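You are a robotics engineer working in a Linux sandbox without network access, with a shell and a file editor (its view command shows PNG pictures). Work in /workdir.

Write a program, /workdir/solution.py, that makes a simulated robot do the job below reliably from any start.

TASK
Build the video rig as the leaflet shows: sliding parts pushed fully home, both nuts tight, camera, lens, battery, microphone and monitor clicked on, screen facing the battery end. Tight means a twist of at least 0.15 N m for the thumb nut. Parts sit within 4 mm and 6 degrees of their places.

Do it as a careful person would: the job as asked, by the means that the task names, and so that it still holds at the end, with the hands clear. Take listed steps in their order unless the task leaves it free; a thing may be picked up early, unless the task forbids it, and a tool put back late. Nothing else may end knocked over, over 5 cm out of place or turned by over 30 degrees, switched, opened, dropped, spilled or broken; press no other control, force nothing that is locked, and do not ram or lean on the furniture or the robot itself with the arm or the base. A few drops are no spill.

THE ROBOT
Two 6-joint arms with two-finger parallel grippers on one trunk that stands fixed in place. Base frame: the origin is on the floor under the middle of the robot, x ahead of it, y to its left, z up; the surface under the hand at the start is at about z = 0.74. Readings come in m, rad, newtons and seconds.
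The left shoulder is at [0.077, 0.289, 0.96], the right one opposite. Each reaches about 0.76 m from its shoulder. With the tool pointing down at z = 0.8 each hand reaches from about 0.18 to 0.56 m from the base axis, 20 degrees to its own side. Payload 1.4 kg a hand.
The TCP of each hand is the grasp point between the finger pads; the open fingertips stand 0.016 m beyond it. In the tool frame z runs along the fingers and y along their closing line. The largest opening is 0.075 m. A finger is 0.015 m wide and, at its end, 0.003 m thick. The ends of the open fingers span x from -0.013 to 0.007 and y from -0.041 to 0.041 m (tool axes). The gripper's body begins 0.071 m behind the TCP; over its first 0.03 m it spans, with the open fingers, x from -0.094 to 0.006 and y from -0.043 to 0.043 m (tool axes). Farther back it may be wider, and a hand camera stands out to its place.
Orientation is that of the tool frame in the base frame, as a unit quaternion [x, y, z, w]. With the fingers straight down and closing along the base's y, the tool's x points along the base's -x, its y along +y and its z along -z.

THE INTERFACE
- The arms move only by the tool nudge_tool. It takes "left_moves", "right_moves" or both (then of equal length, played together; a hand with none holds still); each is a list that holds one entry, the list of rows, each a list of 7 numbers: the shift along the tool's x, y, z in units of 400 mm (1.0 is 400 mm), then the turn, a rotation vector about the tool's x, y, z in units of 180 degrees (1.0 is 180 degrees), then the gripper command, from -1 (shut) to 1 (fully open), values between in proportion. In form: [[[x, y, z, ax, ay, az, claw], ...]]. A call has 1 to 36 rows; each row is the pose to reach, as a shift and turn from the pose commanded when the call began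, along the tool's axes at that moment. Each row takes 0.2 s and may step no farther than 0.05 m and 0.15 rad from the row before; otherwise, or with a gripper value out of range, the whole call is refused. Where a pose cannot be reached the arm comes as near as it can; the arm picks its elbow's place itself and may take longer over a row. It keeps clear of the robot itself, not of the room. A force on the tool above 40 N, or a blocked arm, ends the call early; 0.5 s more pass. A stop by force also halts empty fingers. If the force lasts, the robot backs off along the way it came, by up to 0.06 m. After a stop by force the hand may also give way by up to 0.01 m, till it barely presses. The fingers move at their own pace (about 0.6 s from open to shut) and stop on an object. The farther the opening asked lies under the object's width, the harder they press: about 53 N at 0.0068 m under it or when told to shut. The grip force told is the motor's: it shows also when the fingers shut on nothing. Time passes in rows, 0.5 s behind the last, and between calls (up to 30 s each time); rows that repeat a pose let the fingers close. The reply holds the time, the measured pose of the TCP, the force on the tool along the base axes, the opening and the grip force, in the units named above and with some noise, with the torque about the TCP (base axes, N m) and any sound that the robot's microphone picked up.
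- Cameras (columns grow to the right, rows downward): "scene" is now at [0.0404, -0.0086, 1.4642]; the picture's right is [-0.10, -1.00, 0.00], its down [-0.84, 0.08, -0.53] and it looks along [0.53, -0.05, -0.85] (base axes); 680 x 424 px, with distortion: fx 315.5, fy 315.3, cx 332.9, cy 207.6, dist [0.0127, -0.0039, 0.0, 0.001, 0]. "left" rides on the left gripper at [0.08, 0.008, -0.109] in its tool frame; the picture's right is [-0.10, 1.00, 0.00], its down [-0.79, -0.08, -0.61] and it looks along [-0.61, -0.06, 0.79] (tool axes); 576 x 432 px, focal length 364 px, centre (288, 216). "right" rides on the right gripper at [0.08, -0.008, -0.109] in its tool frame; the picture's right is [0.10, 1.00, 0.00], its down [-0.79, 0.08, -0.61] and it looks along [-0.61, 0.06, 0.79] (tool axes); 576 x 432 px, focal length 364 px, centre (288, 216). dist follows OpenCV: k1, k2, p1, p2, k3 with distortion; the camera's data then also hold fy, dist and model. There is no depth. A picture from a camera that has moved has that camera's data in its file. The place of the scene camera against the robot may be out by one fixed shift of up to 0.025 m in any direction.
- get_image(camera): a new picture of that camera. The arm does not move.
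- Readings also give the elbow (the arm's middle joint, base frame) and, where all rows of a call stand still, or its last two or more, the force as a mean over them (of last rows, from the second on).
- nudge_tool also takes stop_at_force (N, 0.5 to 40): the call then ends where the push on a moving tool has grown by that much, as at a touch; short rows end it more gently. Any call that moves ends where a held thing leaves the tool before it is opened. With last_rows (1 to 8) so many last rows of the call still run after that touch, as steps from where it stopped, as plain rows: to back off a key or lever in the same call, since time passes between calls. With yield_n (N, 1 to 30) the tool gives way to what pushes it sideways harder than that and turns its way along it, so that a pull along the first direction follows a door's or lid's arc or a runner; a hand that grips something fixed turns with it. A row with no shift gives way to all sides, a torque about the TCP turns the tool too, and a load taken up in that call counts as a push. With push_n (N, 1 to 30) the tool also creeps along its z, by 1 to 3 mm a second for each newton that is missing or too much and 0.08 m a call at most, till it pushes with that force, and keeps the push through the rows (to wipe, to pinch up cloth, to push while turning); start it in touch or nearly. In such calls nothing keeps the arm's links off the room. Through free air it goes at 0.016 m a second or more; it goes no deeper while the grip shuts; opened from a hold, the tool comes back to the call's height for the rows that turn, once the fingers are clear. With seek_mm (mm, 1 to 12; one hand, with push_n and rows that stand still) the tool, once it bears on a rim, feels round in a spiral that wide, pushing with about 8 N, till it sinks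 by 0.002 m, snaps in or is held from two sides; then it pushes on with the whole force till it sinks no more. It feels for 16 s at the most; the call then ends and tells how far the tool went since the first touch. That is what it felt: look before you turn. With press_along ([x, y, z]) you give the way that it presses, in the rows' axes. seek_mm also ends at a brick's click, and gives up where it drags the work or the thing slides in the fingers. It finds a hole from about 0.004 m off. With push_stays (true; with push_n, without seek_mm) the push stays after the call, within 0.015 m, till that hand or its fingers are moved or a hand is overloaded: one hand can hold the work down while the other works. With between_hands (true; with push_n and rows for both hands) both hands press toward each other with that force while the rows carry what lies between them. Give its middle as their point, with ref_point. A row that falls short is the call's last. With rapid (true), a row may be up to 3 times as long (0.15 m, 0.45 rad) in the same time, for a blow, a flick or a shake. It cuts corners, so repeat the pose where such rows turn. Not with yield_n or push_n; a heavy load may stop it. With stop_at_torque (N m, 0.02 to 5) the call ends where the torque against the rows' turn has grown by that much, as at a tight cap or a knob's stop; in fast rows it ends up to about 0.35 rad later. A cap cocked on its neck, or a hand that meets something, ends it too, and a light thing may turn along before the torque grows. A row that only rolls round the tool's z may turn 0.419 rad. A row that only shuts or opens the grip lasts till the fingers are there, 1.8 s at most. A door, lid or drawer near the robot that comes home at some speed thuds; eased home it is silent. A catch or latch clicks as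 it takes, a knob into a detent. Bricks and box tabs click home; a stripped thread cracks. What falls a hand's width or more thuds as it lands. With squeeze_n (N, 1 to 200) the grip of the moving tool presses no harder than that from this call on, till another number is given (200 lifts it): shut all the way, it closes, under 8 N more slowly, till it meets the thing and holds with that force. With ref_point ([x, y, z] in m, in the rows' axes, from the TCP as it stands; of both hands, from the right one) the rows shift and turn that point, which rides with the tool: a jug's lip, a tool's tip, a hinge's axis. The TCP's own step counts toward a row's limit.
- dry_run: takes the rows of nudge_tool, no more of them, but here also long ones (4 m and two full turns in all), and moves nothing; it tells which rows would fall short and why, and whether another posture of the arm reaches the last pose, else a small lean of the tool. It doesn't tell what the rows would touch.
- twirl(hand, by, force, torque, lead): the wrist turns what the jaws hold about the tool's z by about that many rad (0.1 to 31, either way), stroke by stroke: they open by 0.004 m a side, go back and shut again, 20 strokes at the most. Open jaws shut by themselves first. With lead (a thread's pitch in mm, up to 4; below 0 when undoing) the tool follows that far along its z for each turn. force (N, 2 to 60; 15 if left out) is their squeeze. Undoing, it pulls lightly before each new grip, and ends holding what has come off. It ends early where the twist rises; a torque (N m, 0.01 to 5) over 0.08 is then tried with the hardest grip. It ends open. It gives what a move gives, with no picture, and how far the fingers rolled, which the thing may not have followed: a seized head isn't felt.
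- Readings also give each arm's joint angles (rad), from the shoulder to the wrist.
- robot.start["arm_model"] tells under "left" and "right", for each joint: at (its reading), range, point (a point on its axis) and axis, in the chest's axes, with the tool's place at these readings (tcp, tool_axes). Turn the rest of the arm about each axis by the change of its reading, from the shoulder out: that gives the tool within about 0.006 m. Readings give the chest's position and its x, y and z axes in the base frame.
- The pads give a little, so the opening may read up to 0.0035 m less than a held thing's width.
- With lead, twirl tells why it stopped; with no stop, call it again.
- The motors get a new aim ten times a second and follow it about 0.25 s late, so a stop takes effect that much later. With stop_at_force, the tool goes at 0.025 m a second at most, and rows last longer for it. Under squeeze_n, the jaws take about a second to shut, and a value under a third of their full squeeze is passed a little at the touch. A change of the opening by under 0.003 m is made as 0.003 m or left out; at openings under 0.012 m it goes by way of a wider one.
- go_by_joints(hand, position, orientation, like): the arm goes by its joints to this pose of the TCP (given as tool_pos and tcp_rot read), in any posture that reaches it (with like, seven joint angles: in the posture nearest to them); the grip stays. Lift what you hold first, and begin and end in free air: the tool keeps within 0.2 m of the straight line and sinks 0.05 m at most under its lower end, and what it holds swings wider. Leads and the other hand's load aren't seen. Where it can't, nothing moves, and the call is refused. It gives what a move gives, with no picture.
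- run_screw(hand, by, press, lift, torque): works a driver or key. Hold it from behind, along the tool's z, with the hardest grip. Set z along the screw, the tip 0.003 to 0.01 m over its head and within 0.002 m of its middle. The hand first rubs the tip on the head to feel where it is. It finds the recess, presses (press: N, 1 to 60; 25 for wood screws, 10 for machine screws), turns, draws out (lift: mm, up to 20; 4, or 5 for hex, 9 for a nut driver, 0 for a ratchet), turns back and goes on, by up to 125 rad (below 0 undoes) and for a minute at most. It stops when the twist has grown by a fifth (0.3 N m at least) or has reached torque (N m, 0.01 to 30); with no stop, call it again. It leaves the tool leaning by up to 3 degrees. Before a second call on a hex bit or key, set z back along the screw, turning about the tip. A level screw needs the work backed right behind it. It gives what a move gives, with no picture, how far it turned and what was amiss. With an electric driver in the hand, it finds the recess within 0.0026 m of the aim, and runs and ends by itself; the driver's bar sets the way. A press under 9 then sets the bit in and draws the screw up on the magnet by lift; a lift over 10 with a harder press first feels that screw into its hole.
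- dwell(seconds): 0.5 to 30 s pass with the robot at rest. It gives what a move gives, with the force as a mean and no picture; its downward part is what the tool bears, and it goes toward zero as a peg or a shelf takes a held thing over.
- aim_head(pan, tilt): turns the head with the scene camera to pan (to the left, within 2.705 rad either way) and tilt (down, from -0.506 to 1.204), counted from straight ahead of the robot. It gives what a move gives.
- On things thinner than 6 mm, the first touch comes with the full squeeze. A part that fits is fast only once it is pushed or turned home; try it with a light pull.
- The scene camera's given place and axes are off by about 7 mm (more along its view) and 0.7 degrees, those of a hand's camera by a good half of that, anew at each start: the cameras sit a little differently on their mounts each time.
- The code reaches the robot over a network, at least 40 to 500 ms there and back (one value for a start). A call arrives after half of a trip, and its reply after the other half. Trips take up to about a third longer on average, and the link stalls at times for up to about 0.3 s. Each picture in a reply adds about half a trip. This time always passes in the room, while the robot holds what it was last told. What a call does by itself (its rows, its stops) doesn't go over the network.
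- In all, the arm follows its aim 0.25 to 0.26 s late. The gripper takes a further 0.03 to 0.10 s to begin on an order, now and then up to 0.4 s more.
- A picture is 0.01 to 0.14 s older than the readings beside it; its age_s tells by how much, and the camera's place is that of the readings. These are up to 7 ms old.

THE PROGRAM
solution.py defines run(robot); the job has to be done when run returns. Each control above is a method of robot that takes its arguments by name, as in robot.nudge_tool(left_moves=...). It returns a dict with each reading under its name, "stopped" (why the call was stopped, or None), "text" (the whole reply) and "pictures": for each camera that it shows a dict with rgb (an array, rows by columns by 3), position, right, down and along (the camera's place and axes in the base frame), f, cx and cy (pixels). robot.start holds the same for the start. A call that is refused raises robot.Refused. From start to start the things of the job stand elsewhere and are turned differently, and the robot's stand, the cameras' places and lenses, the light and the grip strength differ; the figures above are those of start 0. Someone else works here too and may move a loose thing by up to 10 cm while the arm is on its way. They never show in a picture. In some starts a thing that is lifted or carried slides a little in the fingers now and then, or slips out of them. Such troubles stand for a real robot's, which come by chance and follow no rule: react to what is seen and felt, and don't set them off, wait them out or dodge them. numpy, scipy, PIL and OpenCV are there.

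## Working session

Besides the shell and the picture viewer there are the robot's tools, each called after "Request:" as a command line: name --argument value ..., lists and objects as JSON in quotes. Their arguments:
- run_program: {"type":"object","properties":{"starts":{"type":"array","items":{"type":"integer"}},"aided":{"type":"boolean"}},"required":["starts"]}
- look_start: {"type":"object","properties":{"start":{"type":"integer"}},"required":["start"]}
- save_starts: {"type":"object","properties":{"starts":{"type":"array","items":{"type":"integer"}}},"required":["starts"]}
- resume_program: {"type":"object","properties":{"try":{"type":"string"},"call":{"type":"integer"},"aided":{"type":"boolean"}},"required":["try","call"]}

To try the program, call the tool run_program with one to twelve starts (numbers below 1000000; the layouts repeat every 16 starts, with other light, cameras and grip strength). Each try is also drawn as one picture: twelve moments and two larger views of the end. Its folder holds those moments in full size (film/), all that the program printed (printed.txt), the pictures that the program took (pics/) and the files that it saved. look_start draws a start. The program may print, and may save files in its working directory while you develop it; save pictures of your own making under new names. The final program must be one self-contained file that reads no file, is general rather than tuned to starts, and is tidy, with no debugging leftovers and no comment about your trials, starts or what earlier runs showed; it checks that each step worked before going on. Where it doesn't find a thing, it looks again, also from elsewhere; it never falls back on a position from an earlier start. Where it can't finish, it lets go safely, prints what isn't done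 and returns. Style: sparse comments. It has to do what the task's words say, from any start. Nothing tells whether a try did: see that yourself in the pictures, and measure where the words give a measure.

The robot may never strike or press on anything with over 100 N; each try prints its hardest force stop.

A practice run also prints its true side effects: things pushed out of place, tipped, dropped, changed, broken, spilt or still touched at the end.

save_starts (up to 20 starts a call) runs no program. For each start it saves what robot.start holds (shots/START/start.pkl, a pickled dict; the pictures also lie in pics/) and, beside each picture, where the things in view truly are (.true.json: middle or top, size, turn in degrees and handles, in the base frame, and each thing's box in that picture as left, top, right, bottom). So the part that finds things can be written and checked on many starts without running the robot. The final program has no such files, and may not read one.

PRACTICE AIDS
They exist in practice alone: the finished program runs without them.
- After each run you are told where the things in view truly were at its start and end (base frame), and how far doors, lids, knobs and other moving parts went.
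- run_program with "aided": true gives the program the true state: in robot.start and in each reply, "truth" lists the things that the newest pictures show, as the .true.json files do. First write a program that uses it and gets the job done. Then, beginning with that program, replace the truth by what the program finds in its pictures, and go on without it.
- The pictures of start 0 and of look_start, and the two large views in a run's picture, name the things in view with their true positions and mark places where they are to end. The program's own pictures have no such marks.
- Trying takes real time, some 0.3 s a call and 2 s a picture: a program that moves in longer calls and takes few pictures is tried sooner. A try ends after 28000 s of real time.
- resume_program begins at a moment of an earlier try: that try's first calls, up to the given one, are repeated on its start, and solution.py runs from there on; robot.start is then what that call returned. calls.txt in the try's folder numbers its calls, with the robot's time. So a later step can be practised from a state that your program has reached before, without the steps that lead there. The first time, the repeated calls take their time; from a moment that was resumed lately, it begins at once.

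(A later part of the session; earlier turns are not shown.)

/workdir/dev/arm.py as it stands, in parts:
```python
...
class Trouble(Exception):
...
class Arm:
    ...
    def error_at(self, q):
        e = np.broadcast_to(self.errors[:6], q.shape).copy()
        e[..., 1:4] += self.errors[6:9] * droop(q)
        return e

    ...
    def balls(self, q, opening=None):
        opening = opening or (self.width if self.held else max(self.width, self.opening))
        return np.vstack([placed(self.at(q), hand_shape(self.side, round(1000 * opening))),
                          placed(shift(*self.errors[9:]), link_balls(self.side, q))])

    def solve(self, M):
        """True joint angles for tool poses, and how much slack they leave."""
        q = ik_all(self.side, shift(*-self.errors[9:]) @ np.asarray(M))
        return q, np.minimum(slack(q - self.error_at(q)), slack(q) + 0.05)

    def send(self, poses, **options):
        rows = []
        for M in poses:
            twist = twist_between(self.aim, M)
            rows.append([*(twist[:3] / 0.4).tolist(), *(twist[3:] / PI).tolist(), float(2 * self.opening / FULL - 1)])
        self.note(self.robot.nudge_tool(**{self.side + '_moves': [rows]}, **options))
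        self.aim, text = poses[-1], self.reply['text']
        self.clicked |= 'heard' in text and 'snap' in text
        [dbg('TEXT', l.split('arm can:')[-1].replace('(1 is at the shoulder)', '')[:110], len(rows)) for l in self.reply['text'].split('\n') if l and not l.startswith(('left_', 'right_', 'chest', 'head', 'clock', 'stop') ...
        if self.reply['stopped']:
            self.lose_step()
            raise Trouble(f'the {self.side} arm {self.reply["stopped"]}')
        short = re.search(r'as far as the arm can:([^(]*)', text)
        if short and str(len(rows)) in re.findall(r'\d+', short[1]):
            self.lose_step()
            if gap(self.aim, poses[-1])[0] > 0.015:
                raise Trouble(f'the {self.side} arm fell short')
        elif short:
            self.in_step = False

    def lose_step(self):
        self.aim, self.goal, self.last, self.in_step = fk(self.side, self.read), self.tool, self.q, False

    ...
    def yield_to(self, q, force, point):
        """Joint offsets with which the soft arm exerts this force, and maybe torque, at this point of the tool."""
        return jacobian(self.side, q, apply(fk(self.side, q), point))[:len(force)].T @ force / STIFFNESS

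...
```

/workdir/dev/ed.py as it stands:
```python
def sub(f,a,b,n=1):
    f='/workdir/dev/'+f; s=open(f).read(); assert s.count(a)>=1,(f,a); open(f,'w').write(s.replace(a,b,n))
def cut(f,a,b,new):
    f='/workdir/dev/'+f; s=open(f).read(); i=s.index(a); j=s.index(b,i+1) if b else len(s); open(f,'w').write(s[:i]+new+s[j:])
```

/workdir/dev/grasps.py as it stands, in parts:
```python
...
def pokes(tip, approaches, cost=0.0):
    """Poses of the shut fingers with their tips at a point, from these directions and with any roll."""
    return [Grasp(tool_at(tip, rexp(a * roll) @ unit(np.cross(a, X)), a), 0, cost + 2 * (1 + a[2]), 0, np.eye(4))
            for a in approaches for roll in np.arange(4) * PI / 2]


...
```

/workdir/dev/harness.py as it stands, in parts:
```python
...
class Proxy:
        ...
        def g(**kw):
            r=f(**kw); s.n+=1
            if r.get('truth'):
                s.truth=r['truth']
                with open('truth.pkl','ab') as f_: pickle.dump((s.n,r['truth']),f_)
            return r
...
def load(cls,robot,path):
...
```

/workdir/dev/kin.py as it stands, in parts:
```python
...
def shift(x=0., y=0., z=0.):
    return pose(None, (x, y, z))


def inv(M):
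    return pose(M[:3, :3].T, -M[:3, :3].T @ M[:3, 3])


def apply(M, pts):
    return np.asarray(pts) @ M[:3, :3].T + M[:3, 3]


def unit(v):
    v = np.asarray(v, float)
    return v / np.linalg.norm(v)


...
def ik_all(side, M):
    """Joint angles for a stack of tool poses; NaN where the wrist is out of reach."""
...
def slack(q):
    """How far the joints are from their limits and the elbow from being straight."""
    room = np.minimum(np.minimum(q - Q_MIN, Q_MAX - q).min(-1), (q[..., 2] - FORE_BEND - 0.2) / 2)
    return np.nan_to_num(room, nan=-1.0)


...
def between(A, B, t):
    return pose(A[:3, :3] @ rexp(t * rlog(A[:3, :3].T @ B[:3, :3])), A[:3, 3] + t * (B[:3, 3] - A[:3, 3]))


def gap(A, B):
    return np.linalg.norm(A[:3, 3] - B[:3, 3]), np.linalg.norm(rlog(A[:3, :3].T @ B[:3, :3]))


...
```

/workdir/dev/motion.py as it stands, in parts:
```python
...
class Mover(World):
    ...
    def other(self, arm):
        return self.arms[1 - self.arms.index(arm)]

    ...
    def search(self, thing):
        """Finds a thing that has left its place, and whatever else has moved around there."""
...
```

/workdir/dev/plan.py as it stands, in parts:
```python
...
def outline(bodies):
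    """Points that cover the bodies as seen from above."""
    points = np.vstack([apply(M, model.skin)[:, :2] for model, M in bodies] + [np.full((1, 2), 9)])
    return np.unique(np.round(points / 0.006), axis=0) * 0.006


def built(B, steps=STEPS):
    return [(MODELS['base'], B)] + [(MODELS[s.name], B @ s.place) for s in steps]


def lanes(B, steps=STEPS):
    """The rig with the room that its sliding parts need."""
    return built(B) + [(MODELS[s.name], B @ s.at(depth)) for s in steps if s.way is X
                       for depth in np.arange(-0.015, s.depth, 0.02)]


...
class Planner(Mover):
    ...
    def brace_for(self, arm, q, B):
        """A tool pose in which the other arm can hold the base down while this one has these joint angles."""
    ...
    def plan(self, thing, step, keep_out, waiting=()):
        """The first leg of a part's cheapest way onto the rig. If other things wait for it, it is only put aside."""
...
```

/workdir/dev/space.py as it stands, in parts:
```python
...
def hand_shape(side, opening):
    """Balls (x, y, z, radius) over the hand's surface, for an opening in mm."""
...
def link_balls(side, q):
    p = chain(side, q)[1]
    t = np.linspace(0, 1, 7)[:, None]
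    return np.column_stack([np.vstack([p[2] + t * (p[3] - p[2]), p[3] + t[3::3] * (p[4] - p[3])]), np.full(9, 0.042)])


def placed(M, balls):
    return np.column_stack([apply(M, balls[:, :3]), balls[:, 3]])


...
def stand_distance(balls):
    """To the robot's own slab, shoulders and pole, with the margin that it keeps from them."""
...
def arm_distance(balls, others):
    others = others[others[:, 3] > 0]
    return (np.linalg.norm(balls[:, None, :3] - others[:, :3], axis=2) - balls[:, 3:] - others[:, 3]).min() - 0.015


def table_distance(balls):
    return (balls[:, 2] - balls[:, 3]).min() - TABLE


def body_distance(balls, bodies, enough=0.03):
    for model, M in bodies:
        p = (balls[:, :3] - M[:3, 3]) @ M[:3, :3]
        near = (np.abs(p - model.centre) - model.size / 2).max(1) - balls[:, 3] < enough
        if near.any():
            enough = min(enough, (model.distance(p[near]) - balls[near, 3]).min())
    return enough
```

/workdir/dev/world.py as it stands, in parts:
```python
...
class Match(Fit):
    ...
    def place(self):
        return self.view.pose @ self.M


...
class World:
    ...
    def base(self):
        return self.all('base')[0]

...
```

```bash
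cd /workdir; awk '$1>=411 && $1<=476' runs/036_start10/log.txt | grep -v "TEXT  row 1" | cut -c1-125
```

```text
411   grip lens 46.8 48.4 [-0.2 -0.6 -0.8]
412   weight 3.4
413   hold lens 0.61/0.91 0.60/0.91 0.60/0.91 410 [ 1.1  0.1 -0.7 -0.1 -5.1  0.3]
415   hold lens 0.67/0.84 0.66/0.84 0.66/0.84 410 [ 1.2  0.1 -0.8 -0.1 -5.4  2.2]
415   rig 0.58 0.77 319 [  4.9  -2.3   4.7  -3.3 -25.4  -0.7] 1
415     [ov31]
415   host 0.83 38 [ 0.5 -0.1  0.9  0.3  0.3  0.3]
415     [ov32]
420   hold lens 0.63/0.98 0.62/0.98 0.62/0.98 411 [ 1.   0.1 -0.5 -0.1 -7.1 -1.7]
420   host 0.73 54 [ 0.6 -0.3  0.1 -0.8  0.2  0.9]
420     [ov33]
422   push 5.0 3 [-0.4 -5.9  3.7] [ 6.2 16.3 -1.6] [-5.4  0.8 -2.2]
423   push -5.0 0 [-2.5 -5.9 -0.1] [ 1.2 -0.7  0.1] [ 6.4  0.3 -0.4]
429   push 2.0 2 [ 0.8 -0.5  7.6] [ 5.1 -2.9  4.6] [ 5.  -0.9 -1.4]
430   push 5.0 3 [ 1.1 -0.4  8.2] [ 0.9  4.  -3. ] [-3.7  0.9 -0.2]
431   push -5.0 0 [-7.3 -0.3 -2.6] [-0.7 13.1 -1.3] [ 2.2 -0.5 -1.2]
434   push 2.0 2 [0.7 1.9 2.3] [-12.1  -3.6  -1.9] [-3.8  0.9 -2.7]
435   push 5.0 3 [0.9 2.1 7.5] [2.  3.8 2. ] [-7.   0.6 -2.7]
436   push -5.0 0 [-6.9  1.6 -1.8] [ 1.5 11.   2.2] [ 3.2 -0.4 -3. ]
442   push 2.0 2 [ 6.9  0.6 -0.3] [ -8.  -22.6   0.7] [ 0.  -0.1 -1.6]
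443   push 5.0 3 [ 7.5  1.1 -0. ] [  1.2 -12.1   3.4] [-4.4  1.3 -2.9]
444   push 10.0 2 [7.6 0.9 0.1] [1.9 1.6 3.2] [-8.1  0.4 -4.8]
445   push 10.0 4 [ 7.8  2.3 -0.1] [1.  4.8 5.8] [-9.9 -0.1 -5.3]
446   push 10.0 6 [8.4 2.5 0.2] [2.2 7.2 5.8] [-4.8 -0.3 -4.9]
447   push 10.0 8 [8.6 2.3 0.5] [6.2 7.6 4. ] [-9.1 -0.  -5.8]
448   push 10.0 10 [9.1 3.7 0.7] [6.1 8.9 5.3] [-12.9   1.   -5.7]
449   push 10.0 12 [9.2 2.6 0.8] [ 9.2  9.4 -0.3] [-6.1  0.6 -6.6]
451   rig 0.57 0.98 700 [ 2.8  2.8  1.5 -2.6  1.1  5.8] 1
451     [ov34]
456   brace [  1.    3.5   2.3 -11.2   6.6  -3.2] [ 7.8  0.3 16.4]
457   push 10.0 7 [9.1 2.6 0.7] [ 6.2 10.4 -0.7] [-1.9 -0.7 -4. ]
458   push 10.0 10 [9.4 3.  1.1] [8.1 8.8 3.4] [-8.2  0.4 -7.2]
459   push 10.0 13 [9.8 2.9 1.6] [8.  7.1 3.3] [-3.5 -0.8 -7. ]
460   push 10.0 16 [10.   4.1  1.5] [9.1 6.7 3.4] [-15.3   0.1  -9.6]
461   push 10.0 19 [10.   4.   1.5] [9.  6.2 3.3] [-12.1   1.3  -8.6]
462   push 10.0 22 [10.1  4.   1.6] [9.  5.9 3.4] [-12.4   0.5  -8.2]
463   push 10.0 25 [10.   4.1  1.6] [9.1 6.6 3.4] [-11.9  -0.4  -8.8]
464   push 10.0 28 [10.   4.1  1.6] [9.1 6.6 3.4] [-12.7   0.3  -9. ]
465   push 10.0 31 [10.1  4.   1.6] [9.  6.4 3.3] [-12.3   0.4  -8.8]
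466   push 10.0 34 [10.1  4.   1.6] [9.  6.4 3.3] [-12.2   0.6  -9.2]
467   push 10.0 37 [10.1  4.   1.6] [9.  6.4 3.3] [-11.9   0.7  -7.6]
472   push 10.0 -3 [-71.6  -3.  -29.3] [ -7.7 263.2 -11.8] [ 2.7 -0.4 -2.3]
473   push -71.6 0 [-144.1   -1.3  -10.4] [ -5.2 257.7 -10. ] [ 2.9  1.2 -2.8]
474 TEXT  row 2 (row 2: the arm would meet the robot's body; short by 0.023 m and 0.087 rad) 3
475 TEXT heard: thud 1
476 TROUBLE the left arm stopped in row 3 (left hand): the arm was blocked (arm near the robot's body); the commanded pose is
```

View /workdir/runs/036_start10/film.png

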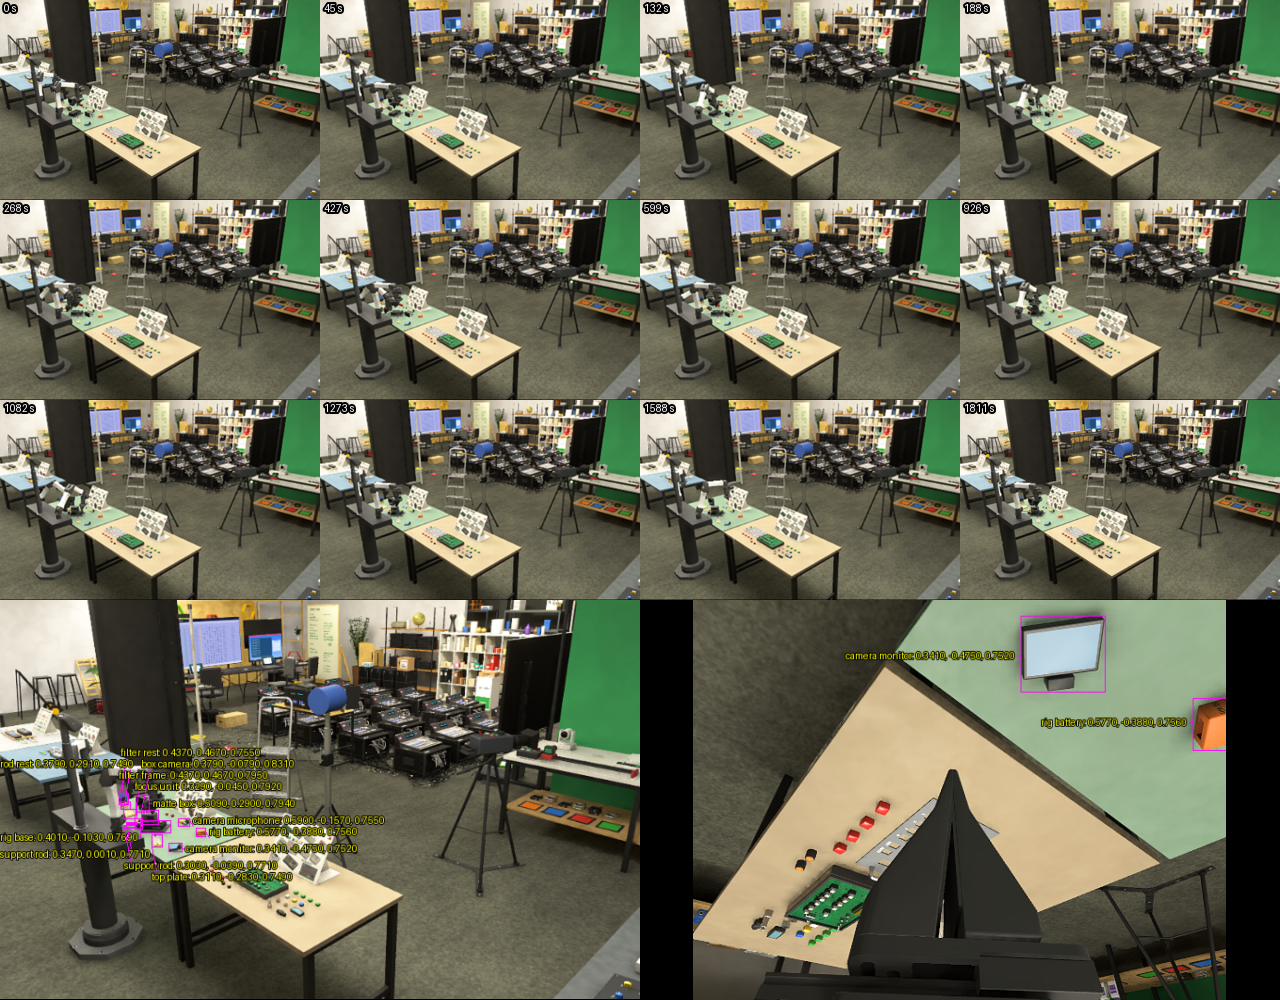

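```bash
cd /workdir; sed -n '461,463p' runs/036_start10/calls.txt | cut -c1-400; for s in 8 9; do echo == $s; grep -E "TROUBLE|DONE|TEXT|SLIP|LOST|site|brace|found" runs/036_start$s/log.txt | cut -c1-120 | uniq -f1 | head -42; done
```

```text
461 1071.5 s nudge_tool
462 1072.5 s nudge_tool
463 1073.5 s nudge_tool
== 8
38 DONE survey call 38 real 200 cpu 51 sim 47.8/85.7
38 site 8.6 inf [451.  91.  -0.] [440. 100.  30.] ['lens']
59 site 8.2 inf [451.  92.  -0.] [460. 120.  40.] ['focus']
83 site 7.0 inf [451.  91.  -0.] [460. 120.  40.] []
87 TROUBLE the lens rest is not where it was
94   not found lens rest [313.2  45.3 746.5] was [313.2  45.3 746.5] [0. 0. 1.]
131   found lens rest [314.5  41.8 746.5] was [313.2  45.3 746.5] [0. 0. 1.]
131 site 7.0 inf [451.  91.  -0.] [440. 100.  40.] []
150 site 6.6 inf [447.  98.  18.] [440. 100.  40.] []
168 site 5.5 5.5 [440. 104.  36.] [440. 104.  36.] []
168 DONE room call 168 real 598 cpu 68 sim 419.9/355.3
207 DONE rod call 207 real 738 cpu 70 sim 509.6/355.3
249 DONE rod call 249 real 879 cpu 72 sim 608.4/355.3
302 DONE focus call 302 real 1116 cpu 77 sim 720.0/751.4
367 TROUBLE the left arm stopped in row 5 (left hand): the held thing left the tool; the commanded pose is now the measu
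368   LOST camera [372.6 496.5 827.8] 0.0
376   not found nut [254.1 154.4 748. ] was [254.1 154.4 748. ] [0. 0. 1.]
376   found camera [369.9 490.7 783.7] was [372.9 498.4 783.7] [0. 0. 1.]
408 TEXT heard: snap 4
413 DONE camera call 413 real 1481 cpu 87 sim 1016.0/838.7
467 TEXT  row 5 (row 5: the arm would meet the other arm; short by 0.013 m and 0.035 rad) 6
467   brace [ 0.3 -3.5  4.2 11.2  4.2  1.7] [ 6.5 -2.7 11.9]
468 TEXT  row 1 (row 1: the arm would meet the other arm; short by 0.008 m and 0.017 rad) 4
469 TEXT  row 1 (row 1: the arm would meet the other arm; short by 0.004 m and 0.017 rad) 4
485 TEXT  row 2 (row 2: the arm would meet the robot's body; short by 0.007 m and 0.0 rad) 6
486 TEXT  row 1 (row 1: the arm would meet the robot's body; short by 0.008 m and 0.07 rad) 4
487 TEXT heard: thud, thud 1
497 TROUBLE the lens is not where it was
506   not found lens [249.2 -38.9 770. ] was [249.2 -38.9 770. ] [0. 0. 1.]
584 TROUBLE the lens is nowhere to be seen
588 TROUBLE the lens is not where it was
596   not found lens [249.2 -38.9 770. ] was [249.2 -38.9 770. ] [0. 0. 1.]
671 TROUBLE the lens is nowhere to be seen
675 TROUBLE the lens is not where it was
682   not found lens [249.2 -38.9 770. ] was [249.2 -38.9 770. ] [0. 0. 1.]
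760 TROUBLE the lens is nowhere to be seen
764 TROUBLE the lens is not where it was
771   not found lens [249.2 -38.9 770. ] was [249.2 -38.9 770. ] [0. 0. 1.]
848 TROUBLE the lens is nowhere to be seen
== 9
38 DONE survey call 38 real 190 cpu 51 sim 45.9/81.3
38 site 6.9 9.2 [ 411.  -36. -110.] [ 400.  -80. -120.] ['focus']
57 site 5.7 8.1 [ 411.  -36. -110.] [ 400.  -80. -120.] []
76 site 5.4 6.2 [ 413.  -63. -118.] [ 400.  -80. -120.] []
106 site 5.4 inf [ 414.  -64. -118.] [ 400.  -80. -120.] []
122 site 5.4 inf [ 413.  -63. -118.] [ 400.  -80. -120.] []
155 TROUBLE the nut is not where it was
162   found nut [ 589.8 -190.2  748. ] was [ 623.8 -219.8  748. ] [0. 0. 1.]
162 site 5.4 inf [ 413.  -64. -119.] [ 400.  -80. -120.] []
179 site 5.4 inf [ 412.  -61. -118.] [ 400.  -80. -120.] []
194 site 6.3 7.4 [ 412.  -64. -118.] [ 360. -100. -130.] []
210 site 5.3 5.6 [ 403.  -70. -124.] [ 400.  -80. -120.] []
223 site 5.2 5.2 [ 402.  -76. -120.] [ 400.  -80. -120.] []
235 site 5.2 5.2 [ 402.  -76. -120.] [ 402.  -76. -120.] []
235 DONE room call 235 real 689 cpu 74 sim 162.5/448.3
240 TROUBLE the nut is not where it was
247   found nut [360.5 240.2 748. ] was [174.3 523.4 748. ] [0. 0. 1.]
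292 DONE rod call 292 real 861 cpu 78 sim 575.9/457.8
333 DONE rod call 333 real 1013 cpu 80 sim 670.5/457.8
384 DONE focus call 384 real 1231 cpu 84 sim 796.0/457.8
458 TEXT heard: snap 4
463 DONE camera call 463 real 1480 cpu 91 sim 802.0/978.0
498   brace [ 3.  -1.6  3.  12.4  3.9  0.4] [ 4.8 -0.4 11.7]
501 TEXT  row 2 (row 2: the arm would meet the other arm; short by 0.007 m and 0.035 rad) 4
502 TEXT  row 1 (row 1: the arm would meet the other arm; short by 0.01 m and 0.017 rad) 4
505 TEXT  row 1 (row 1: the arm would meet the other arm; short by 0.009 m and 0.017 rad) 4
506 TEXT  row 1 (row 1: the arm would meet the other arm; short by 0.01 m and 0.017 rad) 4
508 TEXT  row 1 (row 1: the arm would meet the other arm; short by 0.009 m and 0.017 rad) 4
517 TEXT heard: thud 1
517 TROUBLE the left arm cannot reach
528 TROUBLE the lens is not where it was
535   not found lens [540.4 156.1 770. ] was [540.4 156.1 770. ] [0. 0. 1.]
570   found lens [561.8 401.6 764.2] was [540.4 156.1 770. ] [0. 0. 1.]
606   brace [ 1.5 -4.4  1.9 19.2 -1.8 -1. ] [ 6.   0.3 11.3]
610 TEXT heard: snap 4
621 DONE lens call 621 real 1998 cpu 108 sim 1342.4/1327.2
624 TROUBLE the matte is not where it was
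631   found matte [702.1 375.8 794.5] was [708.6 389.3 794.5] [0. 0. 1.]
634 TROUBLE the matte is not where it was
641   found matte [701.5 375.2 794.5] was [702.1 375.8 794.5] [0. 0. 1.]
644 TROUBLE the matte is not where it was
651   found matte [700.4 378.8 794.5] was [701.5 375.2 794.5] [0. 0. 1.]
```

```bash
cd /workdir; awk '$1>=57 && $1<=125' runs/036_start9/log.txt | cut -c1-110 | head -50; echo; grep -E "TROUBLE|DONE|TEXT|SLIP|LOST|site|found" runs/036_start12/log.txt | cut -c1-100 | head -22; awk '$1>=621 && $1<=634' runs/036_start9/log.txt | cut -c1-110
```

```text
57   see focus 0.55 0.99 [-0.1  0.5  2.   7.3  2.7  0.3] []
57 site 5.7 8.1 [ 411.  -36. -110.] [ 400.  -80. -120.] []
61   see base 0.79 0.85 [ -0.7  -3.    3.  -11.5   8.3   5.1] []
64   grip base 12.0 10.6 [-0.1 -0.3  0.5]
66   drag [-1.4 -7.4 -0.2] [ -3.5  -2.8  -2.   -6.8  16.3 -14.3] 12.0
67   drag [-1.8 -7.7 -0.3] [ -5.7  -8.4  -2.2 -16.5  28.  -32.2] 12.0
68   drag [-2.5 -8.7 -0.4] [ -7.6 -12.   -2.6 -32.8  35.4 -32.6] 12.2
69   drag [ -3.4 -10.2  -0.5] [ -9.2 -12.   -3.  -38.9  43.9 -16.8] 12.3
70   drag [ -4.5 -11.6  -0.5] [-10.6 -11.3  -2.7 -39.8  46.9 -12.9] 12.3
71   drag [ -5.8 -13.   -0.6] [-11.8 -11.5  -3.1 -39.8  51.6 -14.8] 12.3
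72   drag [ -7.2 -14.3  -0.6] [-13.  -11.6  -2.9 -44.   57.5 -13.9] 12.3
76   see base 0.80 0.84 [  3.1  -4.2   3.2 -10.2   7.5  13.8] []
76 site 5.4 6.2 [ 413.  -63. -118.] [ 400.  -80. -120.] []
79   see base 0.81 0.86 [ -0.7  -1.3   2.1 -10.9   7.6  -1.3] []
82   grip base 12.0 10.6 [ 1.2 -0.9 -0.2]
84   drag [-4.5 -6.5 -0.1] [-3.3 -2.  -1.5 -7.7 13.2 -5.7] 12.0
85   drag [-4.9 -6.8 -0.1] [ -6.6  -5.8  -1.8 -18.9  24.4 -11.4] 12.0
86   drag [-5.7 -7.5 -0.1] [ -9.5  -9.8  -2.  -29.8  43.3 -18.9] 12.1
87   drag [-6.8 -8.7 -0.2] [-12.8 -13.6  -2.5 -41.6  56.4 -24.8] 12.2
91   see base 0.80 0.85 [ 3.2 -3.4  2.8 -8.   7.3  4.9] []
91 site 5.4 6.2 [ 413.  -63. -118.] [ 400.  -80. -120.] []
94   see base 0.81 0.87 [-0.5 -0.6  1.5 -9.7  6.1 -0.9] []
97   grip base 12.0 10.6 [ 1.3 -0.4 -0.1]
99   drag [-4.6 -6.4 -0.1] [-3.1 -2.2 -1.5 -5.9 14.5 -7. ] 12.0
100   drag [-5.  -6.7 -0.1] [ -6.6  -6.2  -1.7 -14.1  25.4 -12.8] 12.0
101   drag [-5.8 -7.4 -0.2] [ -9.9 -10.   -2.3 -27.3  45.5 -19.2] 12.1
102   drag [-7.  -8.6 -0.2] [-13.  -13.7  -2.1 -39.7  61.9 -23.3] 12.2
106   see base 0.82 0.84 [ 3.5 -3.1  2.  -8.2  6.1  4.5] []
106 site 5.4 inf [ 414.  -64. -118.] [ 400.  -80. -120.] []
109   see base 0.80 0.86 [-0.4 -1.7  1.1 -8.3  4.2 -0.4] []
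113   grip base 12.0 10.6 [ 0.2 -0.1  1.2]
115   drag [-4.6 -6.5 -0.1] [ -3.6  -2.6  -1.5 -14.2  15.3  -6.6] 12.0
116   drag [-5.  -6.8 -0.1] [ -7.1  -6.3  -1.9 -20.9  30.7 -11.8] 12.1
117   drag [-5.9 -7.5 -0.1] [-10.1  -9.7  -1.8 -29.5  44.9 -17.8] 12.2
118   drag [-7.1 -8.7 -0.2] [-13.1 -13.4  -2.  -40.1  59.3 -20.5] 12.3
122   see base 0.80 0.82 [ 7.1 -4.3  1.9 -5.5  5.2  8.2] []
122 site 5.4 inf [ 413.  -63. -118.] [ 400.  -80. -120.] []
125   see base 0.80 0.86 [-0.2 -1.   0.8 -6.3  2.8 -0.9] []

38 DONE survey call 38 real 212 cpu 56 sim 48.3/86.3
38 site 6.6 inf [ 494. -105.  -45.] [ 400.  -80. -100.] ['focus', 'matte', 'lens']
57 site 5.4 inf [ 494. -105.  -45.] [ 400.  -80. -100.] ['matte', 'lens']
80 site 4.2 inf [ 494. -106.  -45.] [ 400.  -80. -100.] ['matte']
98 site 3.0 inf [ 493. -106.  -45.] [ 400.  -80. -100.] []
116 site 2.5 40.3 [ 469. -108.  -64.] [ 400.  -80. -100.] []
133 site 2.0 inf [ 446. -101.  -82.] [ 400.  -80. -100.] []
148 site 1.8 inf [434. -96. -91.] [ 400.  -80. -100.] []
165 site 1.6 inf [ 421.  -88. -102.] [ 400.  -80. -100.] []
181 site 1.6 inf [ 421.  -88. -102.] [ 400.  -80. -100.] []
196 site 1.6 inf [ 421.  -89. -102.] [ 400.  -80. -100.] []
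211 site 1.6 inf [ 421.  -88. -102.] [ 400.  -80. -100.] []
226 site 1.6 inf [ 421.  -88. -102.] [ 400.  -80. -100.] []
241 TROUBLE the nut is not where it was
248   found nut [ 248.6 -171.4  748. ] was [ 789.7 -279.4  748. ] [0. 0. 1.]
248 site 1.6 inf [ 421.  -88. -102.] [ 400.  -80. -100.] []
265 site 1.6 inf [ 421.  -89. -102.] [ 400.  -80. -100.] []
281 site 1.6 inf [ 421.  -89. -102.] [ 400.  -80. -100.] []
296 site 1.6 inf [ 421.  -88. -102.] [ 400.  -80. -100.] []
311 site 1.6 inf [ 421.  -88. -102.] [ 400.  -80. -100.] []
327 site 1.6 inf [ 421.  -88. -102.] [ 400.  -80. -100.] []
342 site 1.6 inf [ 421.  -87. -102.] [ 400.  -80. -100.] []
621   rig 0.49 0.89 609 [  6.5   3.3   3.8   4.8 -10.9  10.7] 1
621   fitted lens 0.67 0.96 0.95 depth 8.3 of 10.0 [ 1.  -1.1  1.5 -0.6 13.9 -4.3]
621     [ov41]
621 DONE lens call 621 real 1998 cpu 108 sim 1342.4/1327.2
621 matte left 4.7 [417.8 552.8 753. ] 45
624   see matte 0.20 0.84 [ -6.  -10.1   2.8 -23.5  -8.9 -32.8] [-0.079]
624     [ov42]
624 TROUBLE the matte is not where it was
631   found matte [702.1 375.8 794.5] was [708.6 389.3 794.5] [0. 0. 1.]
631 matte left 4.7 [478.7 521.5 753. ] 15
634   see matte 0.25 1.00 [ -1.7   2.2  -1.7  18.2  -1.2 -22.7] [0.078]
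634     [ov43]
634 TROUBLE the matte is not where it was
```

```bash
cd /workdir; sed -n '457,462p' runs/036_start10/calls.txt; cat dev/space.py | sed -n '1,68p'; cat > /tmp/b.py <<'E'
import sys; sys.path.insert(0,'/workdir/dev')
from harness import *
from job import *
for s in (10,8,9):
    w=load(Builder,None,f'/workdir/runs/036_start{s}/ck_04camera.pkl'); step=w.step=STEPS[4]
    t=w.all('lens')[0]; leg=w.plan(t,step,outline(lanes(w.site,STEPS[4:]))); _,arm,g,_=w.path[-1]; B=w.base.M
    G=g.turn@g.G; q=arm.solve(B@step.place@G)[0]; br=w.brace_for(arm,q,B); o=w.other(arm); qo=o.solve(B@br.G)[0]
    print(s,arm.side,G[:3,0],G[:3,3]*1000,'brace',br.G[:3,3]*1000,br.G[:3,2],br.G[:3,0])
    qo2=qo+o.yield_to(qo,-18*Z-8*B[:3,0],0.016*Z)
    cb=lambda a,q,wd: np.vstack([placed(fk(a.side,q-a.error_at(q)),hand_shape(a.side,wd)),link_balls(a.side,q-a.error_at(q))])
    print([(F,round(1000*arm_distance(cb(arm,q+arm.yield_to(q,F*B[:3,0],apply(inv(G),step.lead)),48),cb(o,qo2,1)))) for F in (7,10,12,13,16,19,22)])
E
OMP_NUM_THREADS=1 python /tmp/b.py
```

```text
457 1065.9 s nudge_tool
458 1067.5 s nudge_tool
459 1069.0 s nudge_tool
460 1070.6 s nudge_tool
461 1071.5 s nudge_tool
462 1072.5 s nudge_tool
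import functools
from hand import *

# Sections of a finger in mm: z, back edge, front edge, thickness.
FINGER = np.array([(16, -3, 0, 3), (8, -10.5, 7.7, 3.3), (0, -18, 7.7, 4), (-15, -31, 7.7, 6.5), (-34, -50, 8, 14),
                   (-48, -94, 8, 20), (-66, -94, 8.5, 24)])
SLAB = Model([box((-50, 150), pm(440), (780, 842), 'grey')], 0.05)


@functools.cache
def hand_shape(side, opening):
    """Balls (x, y, z, radius) over the hand's surface, for an opening in mm."""
    balls = []
    for z in (16, 12, 8, 3, -3, -9, -15, -24, -34, -41, -48, -57, -66):
        back, front, thick = (np.interp(-z, -FINGER[:, 0], FINGER[:, k]) for k in (1, 2, 3))
        for x in np.linspace(back, front, int((front - back) / (5 if z > -20 else 14)) + 2):
            balls += [(x, s * (opening / 2 + t), z, 0) for s in (1, -1) for t in (0, thick)]
    balls += [(x, y, -80, 13) for x in np.linspace(-81, -5, 5) for y in np.linspace(-32, 32, 5)]
    balls += [(-44, 0, z, 33) for z in (-110, -135, -160, -185)] + [(x, 0, -122, 14) for x in (0, 20, 40, 60)]
    balls += [(x, 6 * SIDE[side] + y, z, 14) for x, z in ((78, -131), (96, -115), (92, -135), (82, -114))
              for y in (-12, 12)]
    return np.array(balls) / 1000


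def link_balls(side, q):
    p = chain(side, q)[1]
    t = np.linspace(0, 1, 7)[:, None]
    return np.column_stack([np.vstack([p[2] + t * (p[3] - p[2]), p[3] + t[3::3] * (p[4] - p[3])]), np.full(9, 0.042)])


def placed(M, balls):
    return np.column_stack([apply(M, balls[:, :3]), balls[:, 3]])


def skin_balls(model, M):
    return np.column_stack([apply(M, model.skin), np.zeros(len(model.skin))])


def stand_distance(balls):
    """To the robot's own slab, shoulders and pole, with the margin that it keeps from them."""
    x, y, z, r = balls.T
    slab = np.array([x - 0.165, np.abs(y) - 0.46, z - 0.857])
    slab = np.linalg.norm(np.maximum(slab, 0), axis=0) + np.minimum(slab.max(0), 0)
    shoulders = np.maximum(np.hypot(x - 0.06, np.abs(y) - 0.3) - np.where(z > 0.92, 0.057, 0.037), z - 1.01)
    return (np.minimum(np.minimum(slab, shoulders), np.maximum(x - 0.09, np.abs(y) - 0.08)) - r).min()


def leaflet_distance(balls, foot):
    x, y, z = ((balls[:, :3] - foot[:3, 3]) @ foot[:3, :3]).T
    return (np.maximum(np.maximum(0.4 * z - 0.92 * x, np.abs(y) - 0.23), z - 0.3) - balls[:, 3]).min()


def arm_distance(balls, others):
    others = others[others[:, 3] > 0]
    return (np.linalg.norm(balls[:, None, :3] - others[:, :3], axis=2) - balls[:, 3:] - others[:, 3]).min() - 0.015


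def table_distance(balls):
    return (balls[:, 2] - balls[:, 3]).min() - TABLE


def body_distance(balls, bodies, enough=0.03):
    for model, M in bodies:
        p = (balls[:, :3] - M[:3, 3]) @ M[:3, :3]
        near = (np.abs(p - model.centre) - model.size / 2).max(1) - balls[:, 3] < enough
        if near.any():
            enough = min(enough, (model.distance(p[near]) - balls[near, 3]).min())
    return enough
10 left [-1.  0.  0.] [-47.5   0.    5. ] brace [ 74.6 -36.5  29.4] [-0.1  0.  -1. ] [-0. -1.  0.]
[(7, 31), (10, 26), (12, 21), (13, 19), (16, 13), (19, 8), (22, 0)]
8 right [-1.  0.  0.] [-47.5   0.    5. ] brace [74.6 36.5 29.4] [-0.1  0.  -1. ] [ 0.  1. -0.]
[(7, 19), (10, 11), (12, 5), (13, 3), (16, -5), (19, -12), (22, -19)]
9 left [-1.  0.  0.] [-47.5   0.    5. ] brace [74.6 -1.5 29.4] [-0.1  0.  -1. ] [-0. -1.  0.]
[(7, 31), (10, 16), (12, 5), (13, 0), (16, -15), (19, -29), (22, -41)]
```

```bash
cd /workdir/dev; sed -n '/^def between/,/^def [a-z]*(.*):$/p;/^def line/,/^$/p;/^def gap/,/^$/p' kin.py | head -30; grep -n "Q_MIN =\|Q_MAX =" kin.py; python - <<'E'
from ed import *
cut('arm.py',"        short = re.search(r'as far as the arm can","    def lose_step","""        met = re.search(r'row (\\d+): the arm would meet ([^;]*); short by ([\\d.]+) m', text)
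        short = re.search(r'as far as the arm can:([^(]*)', text)
        if met:
            # The call has ended within that row.
            before, M = [start, *poses][int(met[1]) - 1:][:2]
            self.aim = between(M, before, min(float(met[3]) / (gap(before, M)[0] + 1e-9), 1))
            self.last = ik_all(self.side, self.aim)
            self.last, self.in_step = self.last + self.error_at(self.last) - self.bias, False
            if gap(self.aim, poses[-1])[0] > 0.015:
                raise Trouble(f'the {self.side} arm would meet {met[2]}')
        elif short and str(len(rows)) in re.findall(r'\\d+', short[1]):
            self.lose_step()
            if gap(self.aim, poses[-1])[0] > 0.015:
                raise Trouble(f'the {self.side} arm fell short')
        elif short:
            self.in_step = False

""")
sub('arm.py',"        self.aim, text = poses[-1], self.reply['text']","        start, self.aim, text = self.aim, poses[-1], self.reply['text']")
E
cat > /tmp/b.py <<'E'
import sys; sys.path.insert(0,'/workdir/dev')
from harness import *
from job import *
BR=[g for p,out in [((73,y,13.5),X) for y in (0,)]+[((x,s*55,13.5),o) for s in (1,-1) for x,o in ((73,X),(73,unit(X+s*Y)),(73,s*Y),(0,s*Y),(-60,s*Y))] for g in pokes(p,[-np.cos(a)*Z-np.sin(a)*out for a in (0.2,0.5,0.8)])]
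print(len(BR))
for s in (10,8,9):
    w=load(Builder,None,f'/workdir/runs/036_start{s}/ck_04camera.pkl'); step=w.step=STEPS[4]
    t=w.all('lens')[0]; leg=w.plan(t,step,outline(lanes(w.site,STEPS[4:]))); _,arm,g,_=w.path[-1]; B=w.base.M
    G=g.turn@g.G; q=arm.solve(B@step.place@G)[0]; o=w.other(arm)
    A=np.vstack([arm.balls(q+arm.yield_to(q,F*B[:3,0],apply(inv(G),step.lead)),0.05) for F in (0,17,34)])
    res=[]
    for br in BR:
        qo,room=o.solve(B@br.G)
        if room<0.03: continue
        qo2=qo+o.yield_to(qo,-22*Z,0.016*Z); b0=o.balls(o.solve(B@br.G@shift(z=-.005))[0],0.001); b=o.balls(qo2,0.001)
        res.append((round(1000*min(arm_distance(b,A),arm_distance(b0,A))),round(1000*body_distance(b0,built(B,STEPS[:5]))),round(1000*table_distance(b0)),round(1000*stand_distance(b)),round(float(room),2),round(float(slack(qo2)),2),(apply(br.G,[-.0015,0,.016])*1000).round().tolist(),br.G[:3,2].round(2).tolist()))
    print(s,len(res),slack(q+arm.yield_to(q,34*B[:3,0],apply(inv(G),step.lead))),arm.yield_to(q,34*B[:3,0],apply(inv(G),step.lead)).round(2).tolist()); [print('  ',r) for r in sorted(res)[::-1][:5]]
E
OMP_NUM_THREADS=1 python /tmp/b.py
```

```text
def between(A, B, t):
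    return pose(A[:3, :3] @ rexp(t * rlog(A[:3, :3].T @ B[:3, :3])), A[:3, 3] + t * (B[:3, 3] - A[:3, 3]))


def gap(A, B):
def gap(A, B):
    return np.linalg.norm(A[:3, 3] - B[:3, 3]), np.linalg.norm(rlog(A[:3, :3].T @ B[:3, :3]))

def line(A, B, step=0.01, turn=0.06):
    d, a = gap(A, B)
    n = int(max(d / step, a / turn)) + 1
    return [between(A, B, (i + 1) / n) for i in range(n)]
88:Q_MIN = np.array([-2.58, -1.535, 0.035, -1.535, 0.035, -2.059])
89:Q_MAX = np.array([3.01, 2.059, 3.054, 1.535, 3.106, 2.059])
132
10 50 0.3972161988967743 [-0.01, -0.06, -0.14, -0.21, 0.03, -0.0]
   (107, 1, 12, 109, 0.67, 0.68, [73.0, -55.0, 14.0], [-0.51, 0.51, -0.7])
   (90, 1, 14, 45, 0.58, 0.53, [73.0, -55.0, 14.0], [0.0, 0.72, -0.7])
   (88, 1, 15, 100, 0.72, 0.74, [73.0, -55.0, 13.0], [-0.51, 0.51, -0.7])
   (67, 1, 14, -3, 0.38, 0.33, [0.0, -55.0, 14.0], [0.0, 0.72, -0.7])
   (63, 1, 14, 29, 0.06, 0.2, [73.0, -55.0, 14.0], [0.0, 0.72, -0.7])
8 35 0.29211105831450745 [-0.04, -0.06, -0.13, -0.2, 0.13, -0.0]
   (113, 1, 12, 175, 0.4, 0.42, [73.0, 55.0, 14.0], [-0.51, -0.51, -0.7])
   (100, 1, -1, 159, 0.28, 0.21, [73.0, 55.0, 13.0], [-0.51, -0.51, -0.7])
   (90, 1, 14, 106, 0.85, 0.86, [73.0, 55.0, 14.0], [-0.0, -0.72, -0.7])
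   (89, 1, 15, 155, 0.49, 0.51, [73.0, 55.0, 13.0], [-0.51, -0.51, -0.7])
   (67, 1, 14, 50, 0.62, 0.58, [0.0, 55.0, 14.0], [-0.0, -0.72, -0.7])
9 69 0.2590340212989416 [0.21, -0.01, -0.02, -0.03, -0.58, -0.0]
   (75, 1, 14, 69, 0.74, 0.7, [73.0, 55.0, 14.0], [-0.72, -0.0, -0.7])
   (68, 1, 14, -11, 0.1, 0.06, [73.0, -55.0, 14.0], [-0.72, -0.0, -0.7])
   (65, 1, 14, 149, 0.57, 0.59, [73.0, 55.0, 14.0], [-0.51, -0.51, -0.7])
   (59, 1, 14, 24, 0.52, 0.48, [73.0, 0.0, 14.0], [-0.72, -0.0, -0.7])
   (57, 1, 14, -21, 0.33, 0.29, [73.0, -55.0, 14.0], [-0.72, -0.0, -0.7])
```

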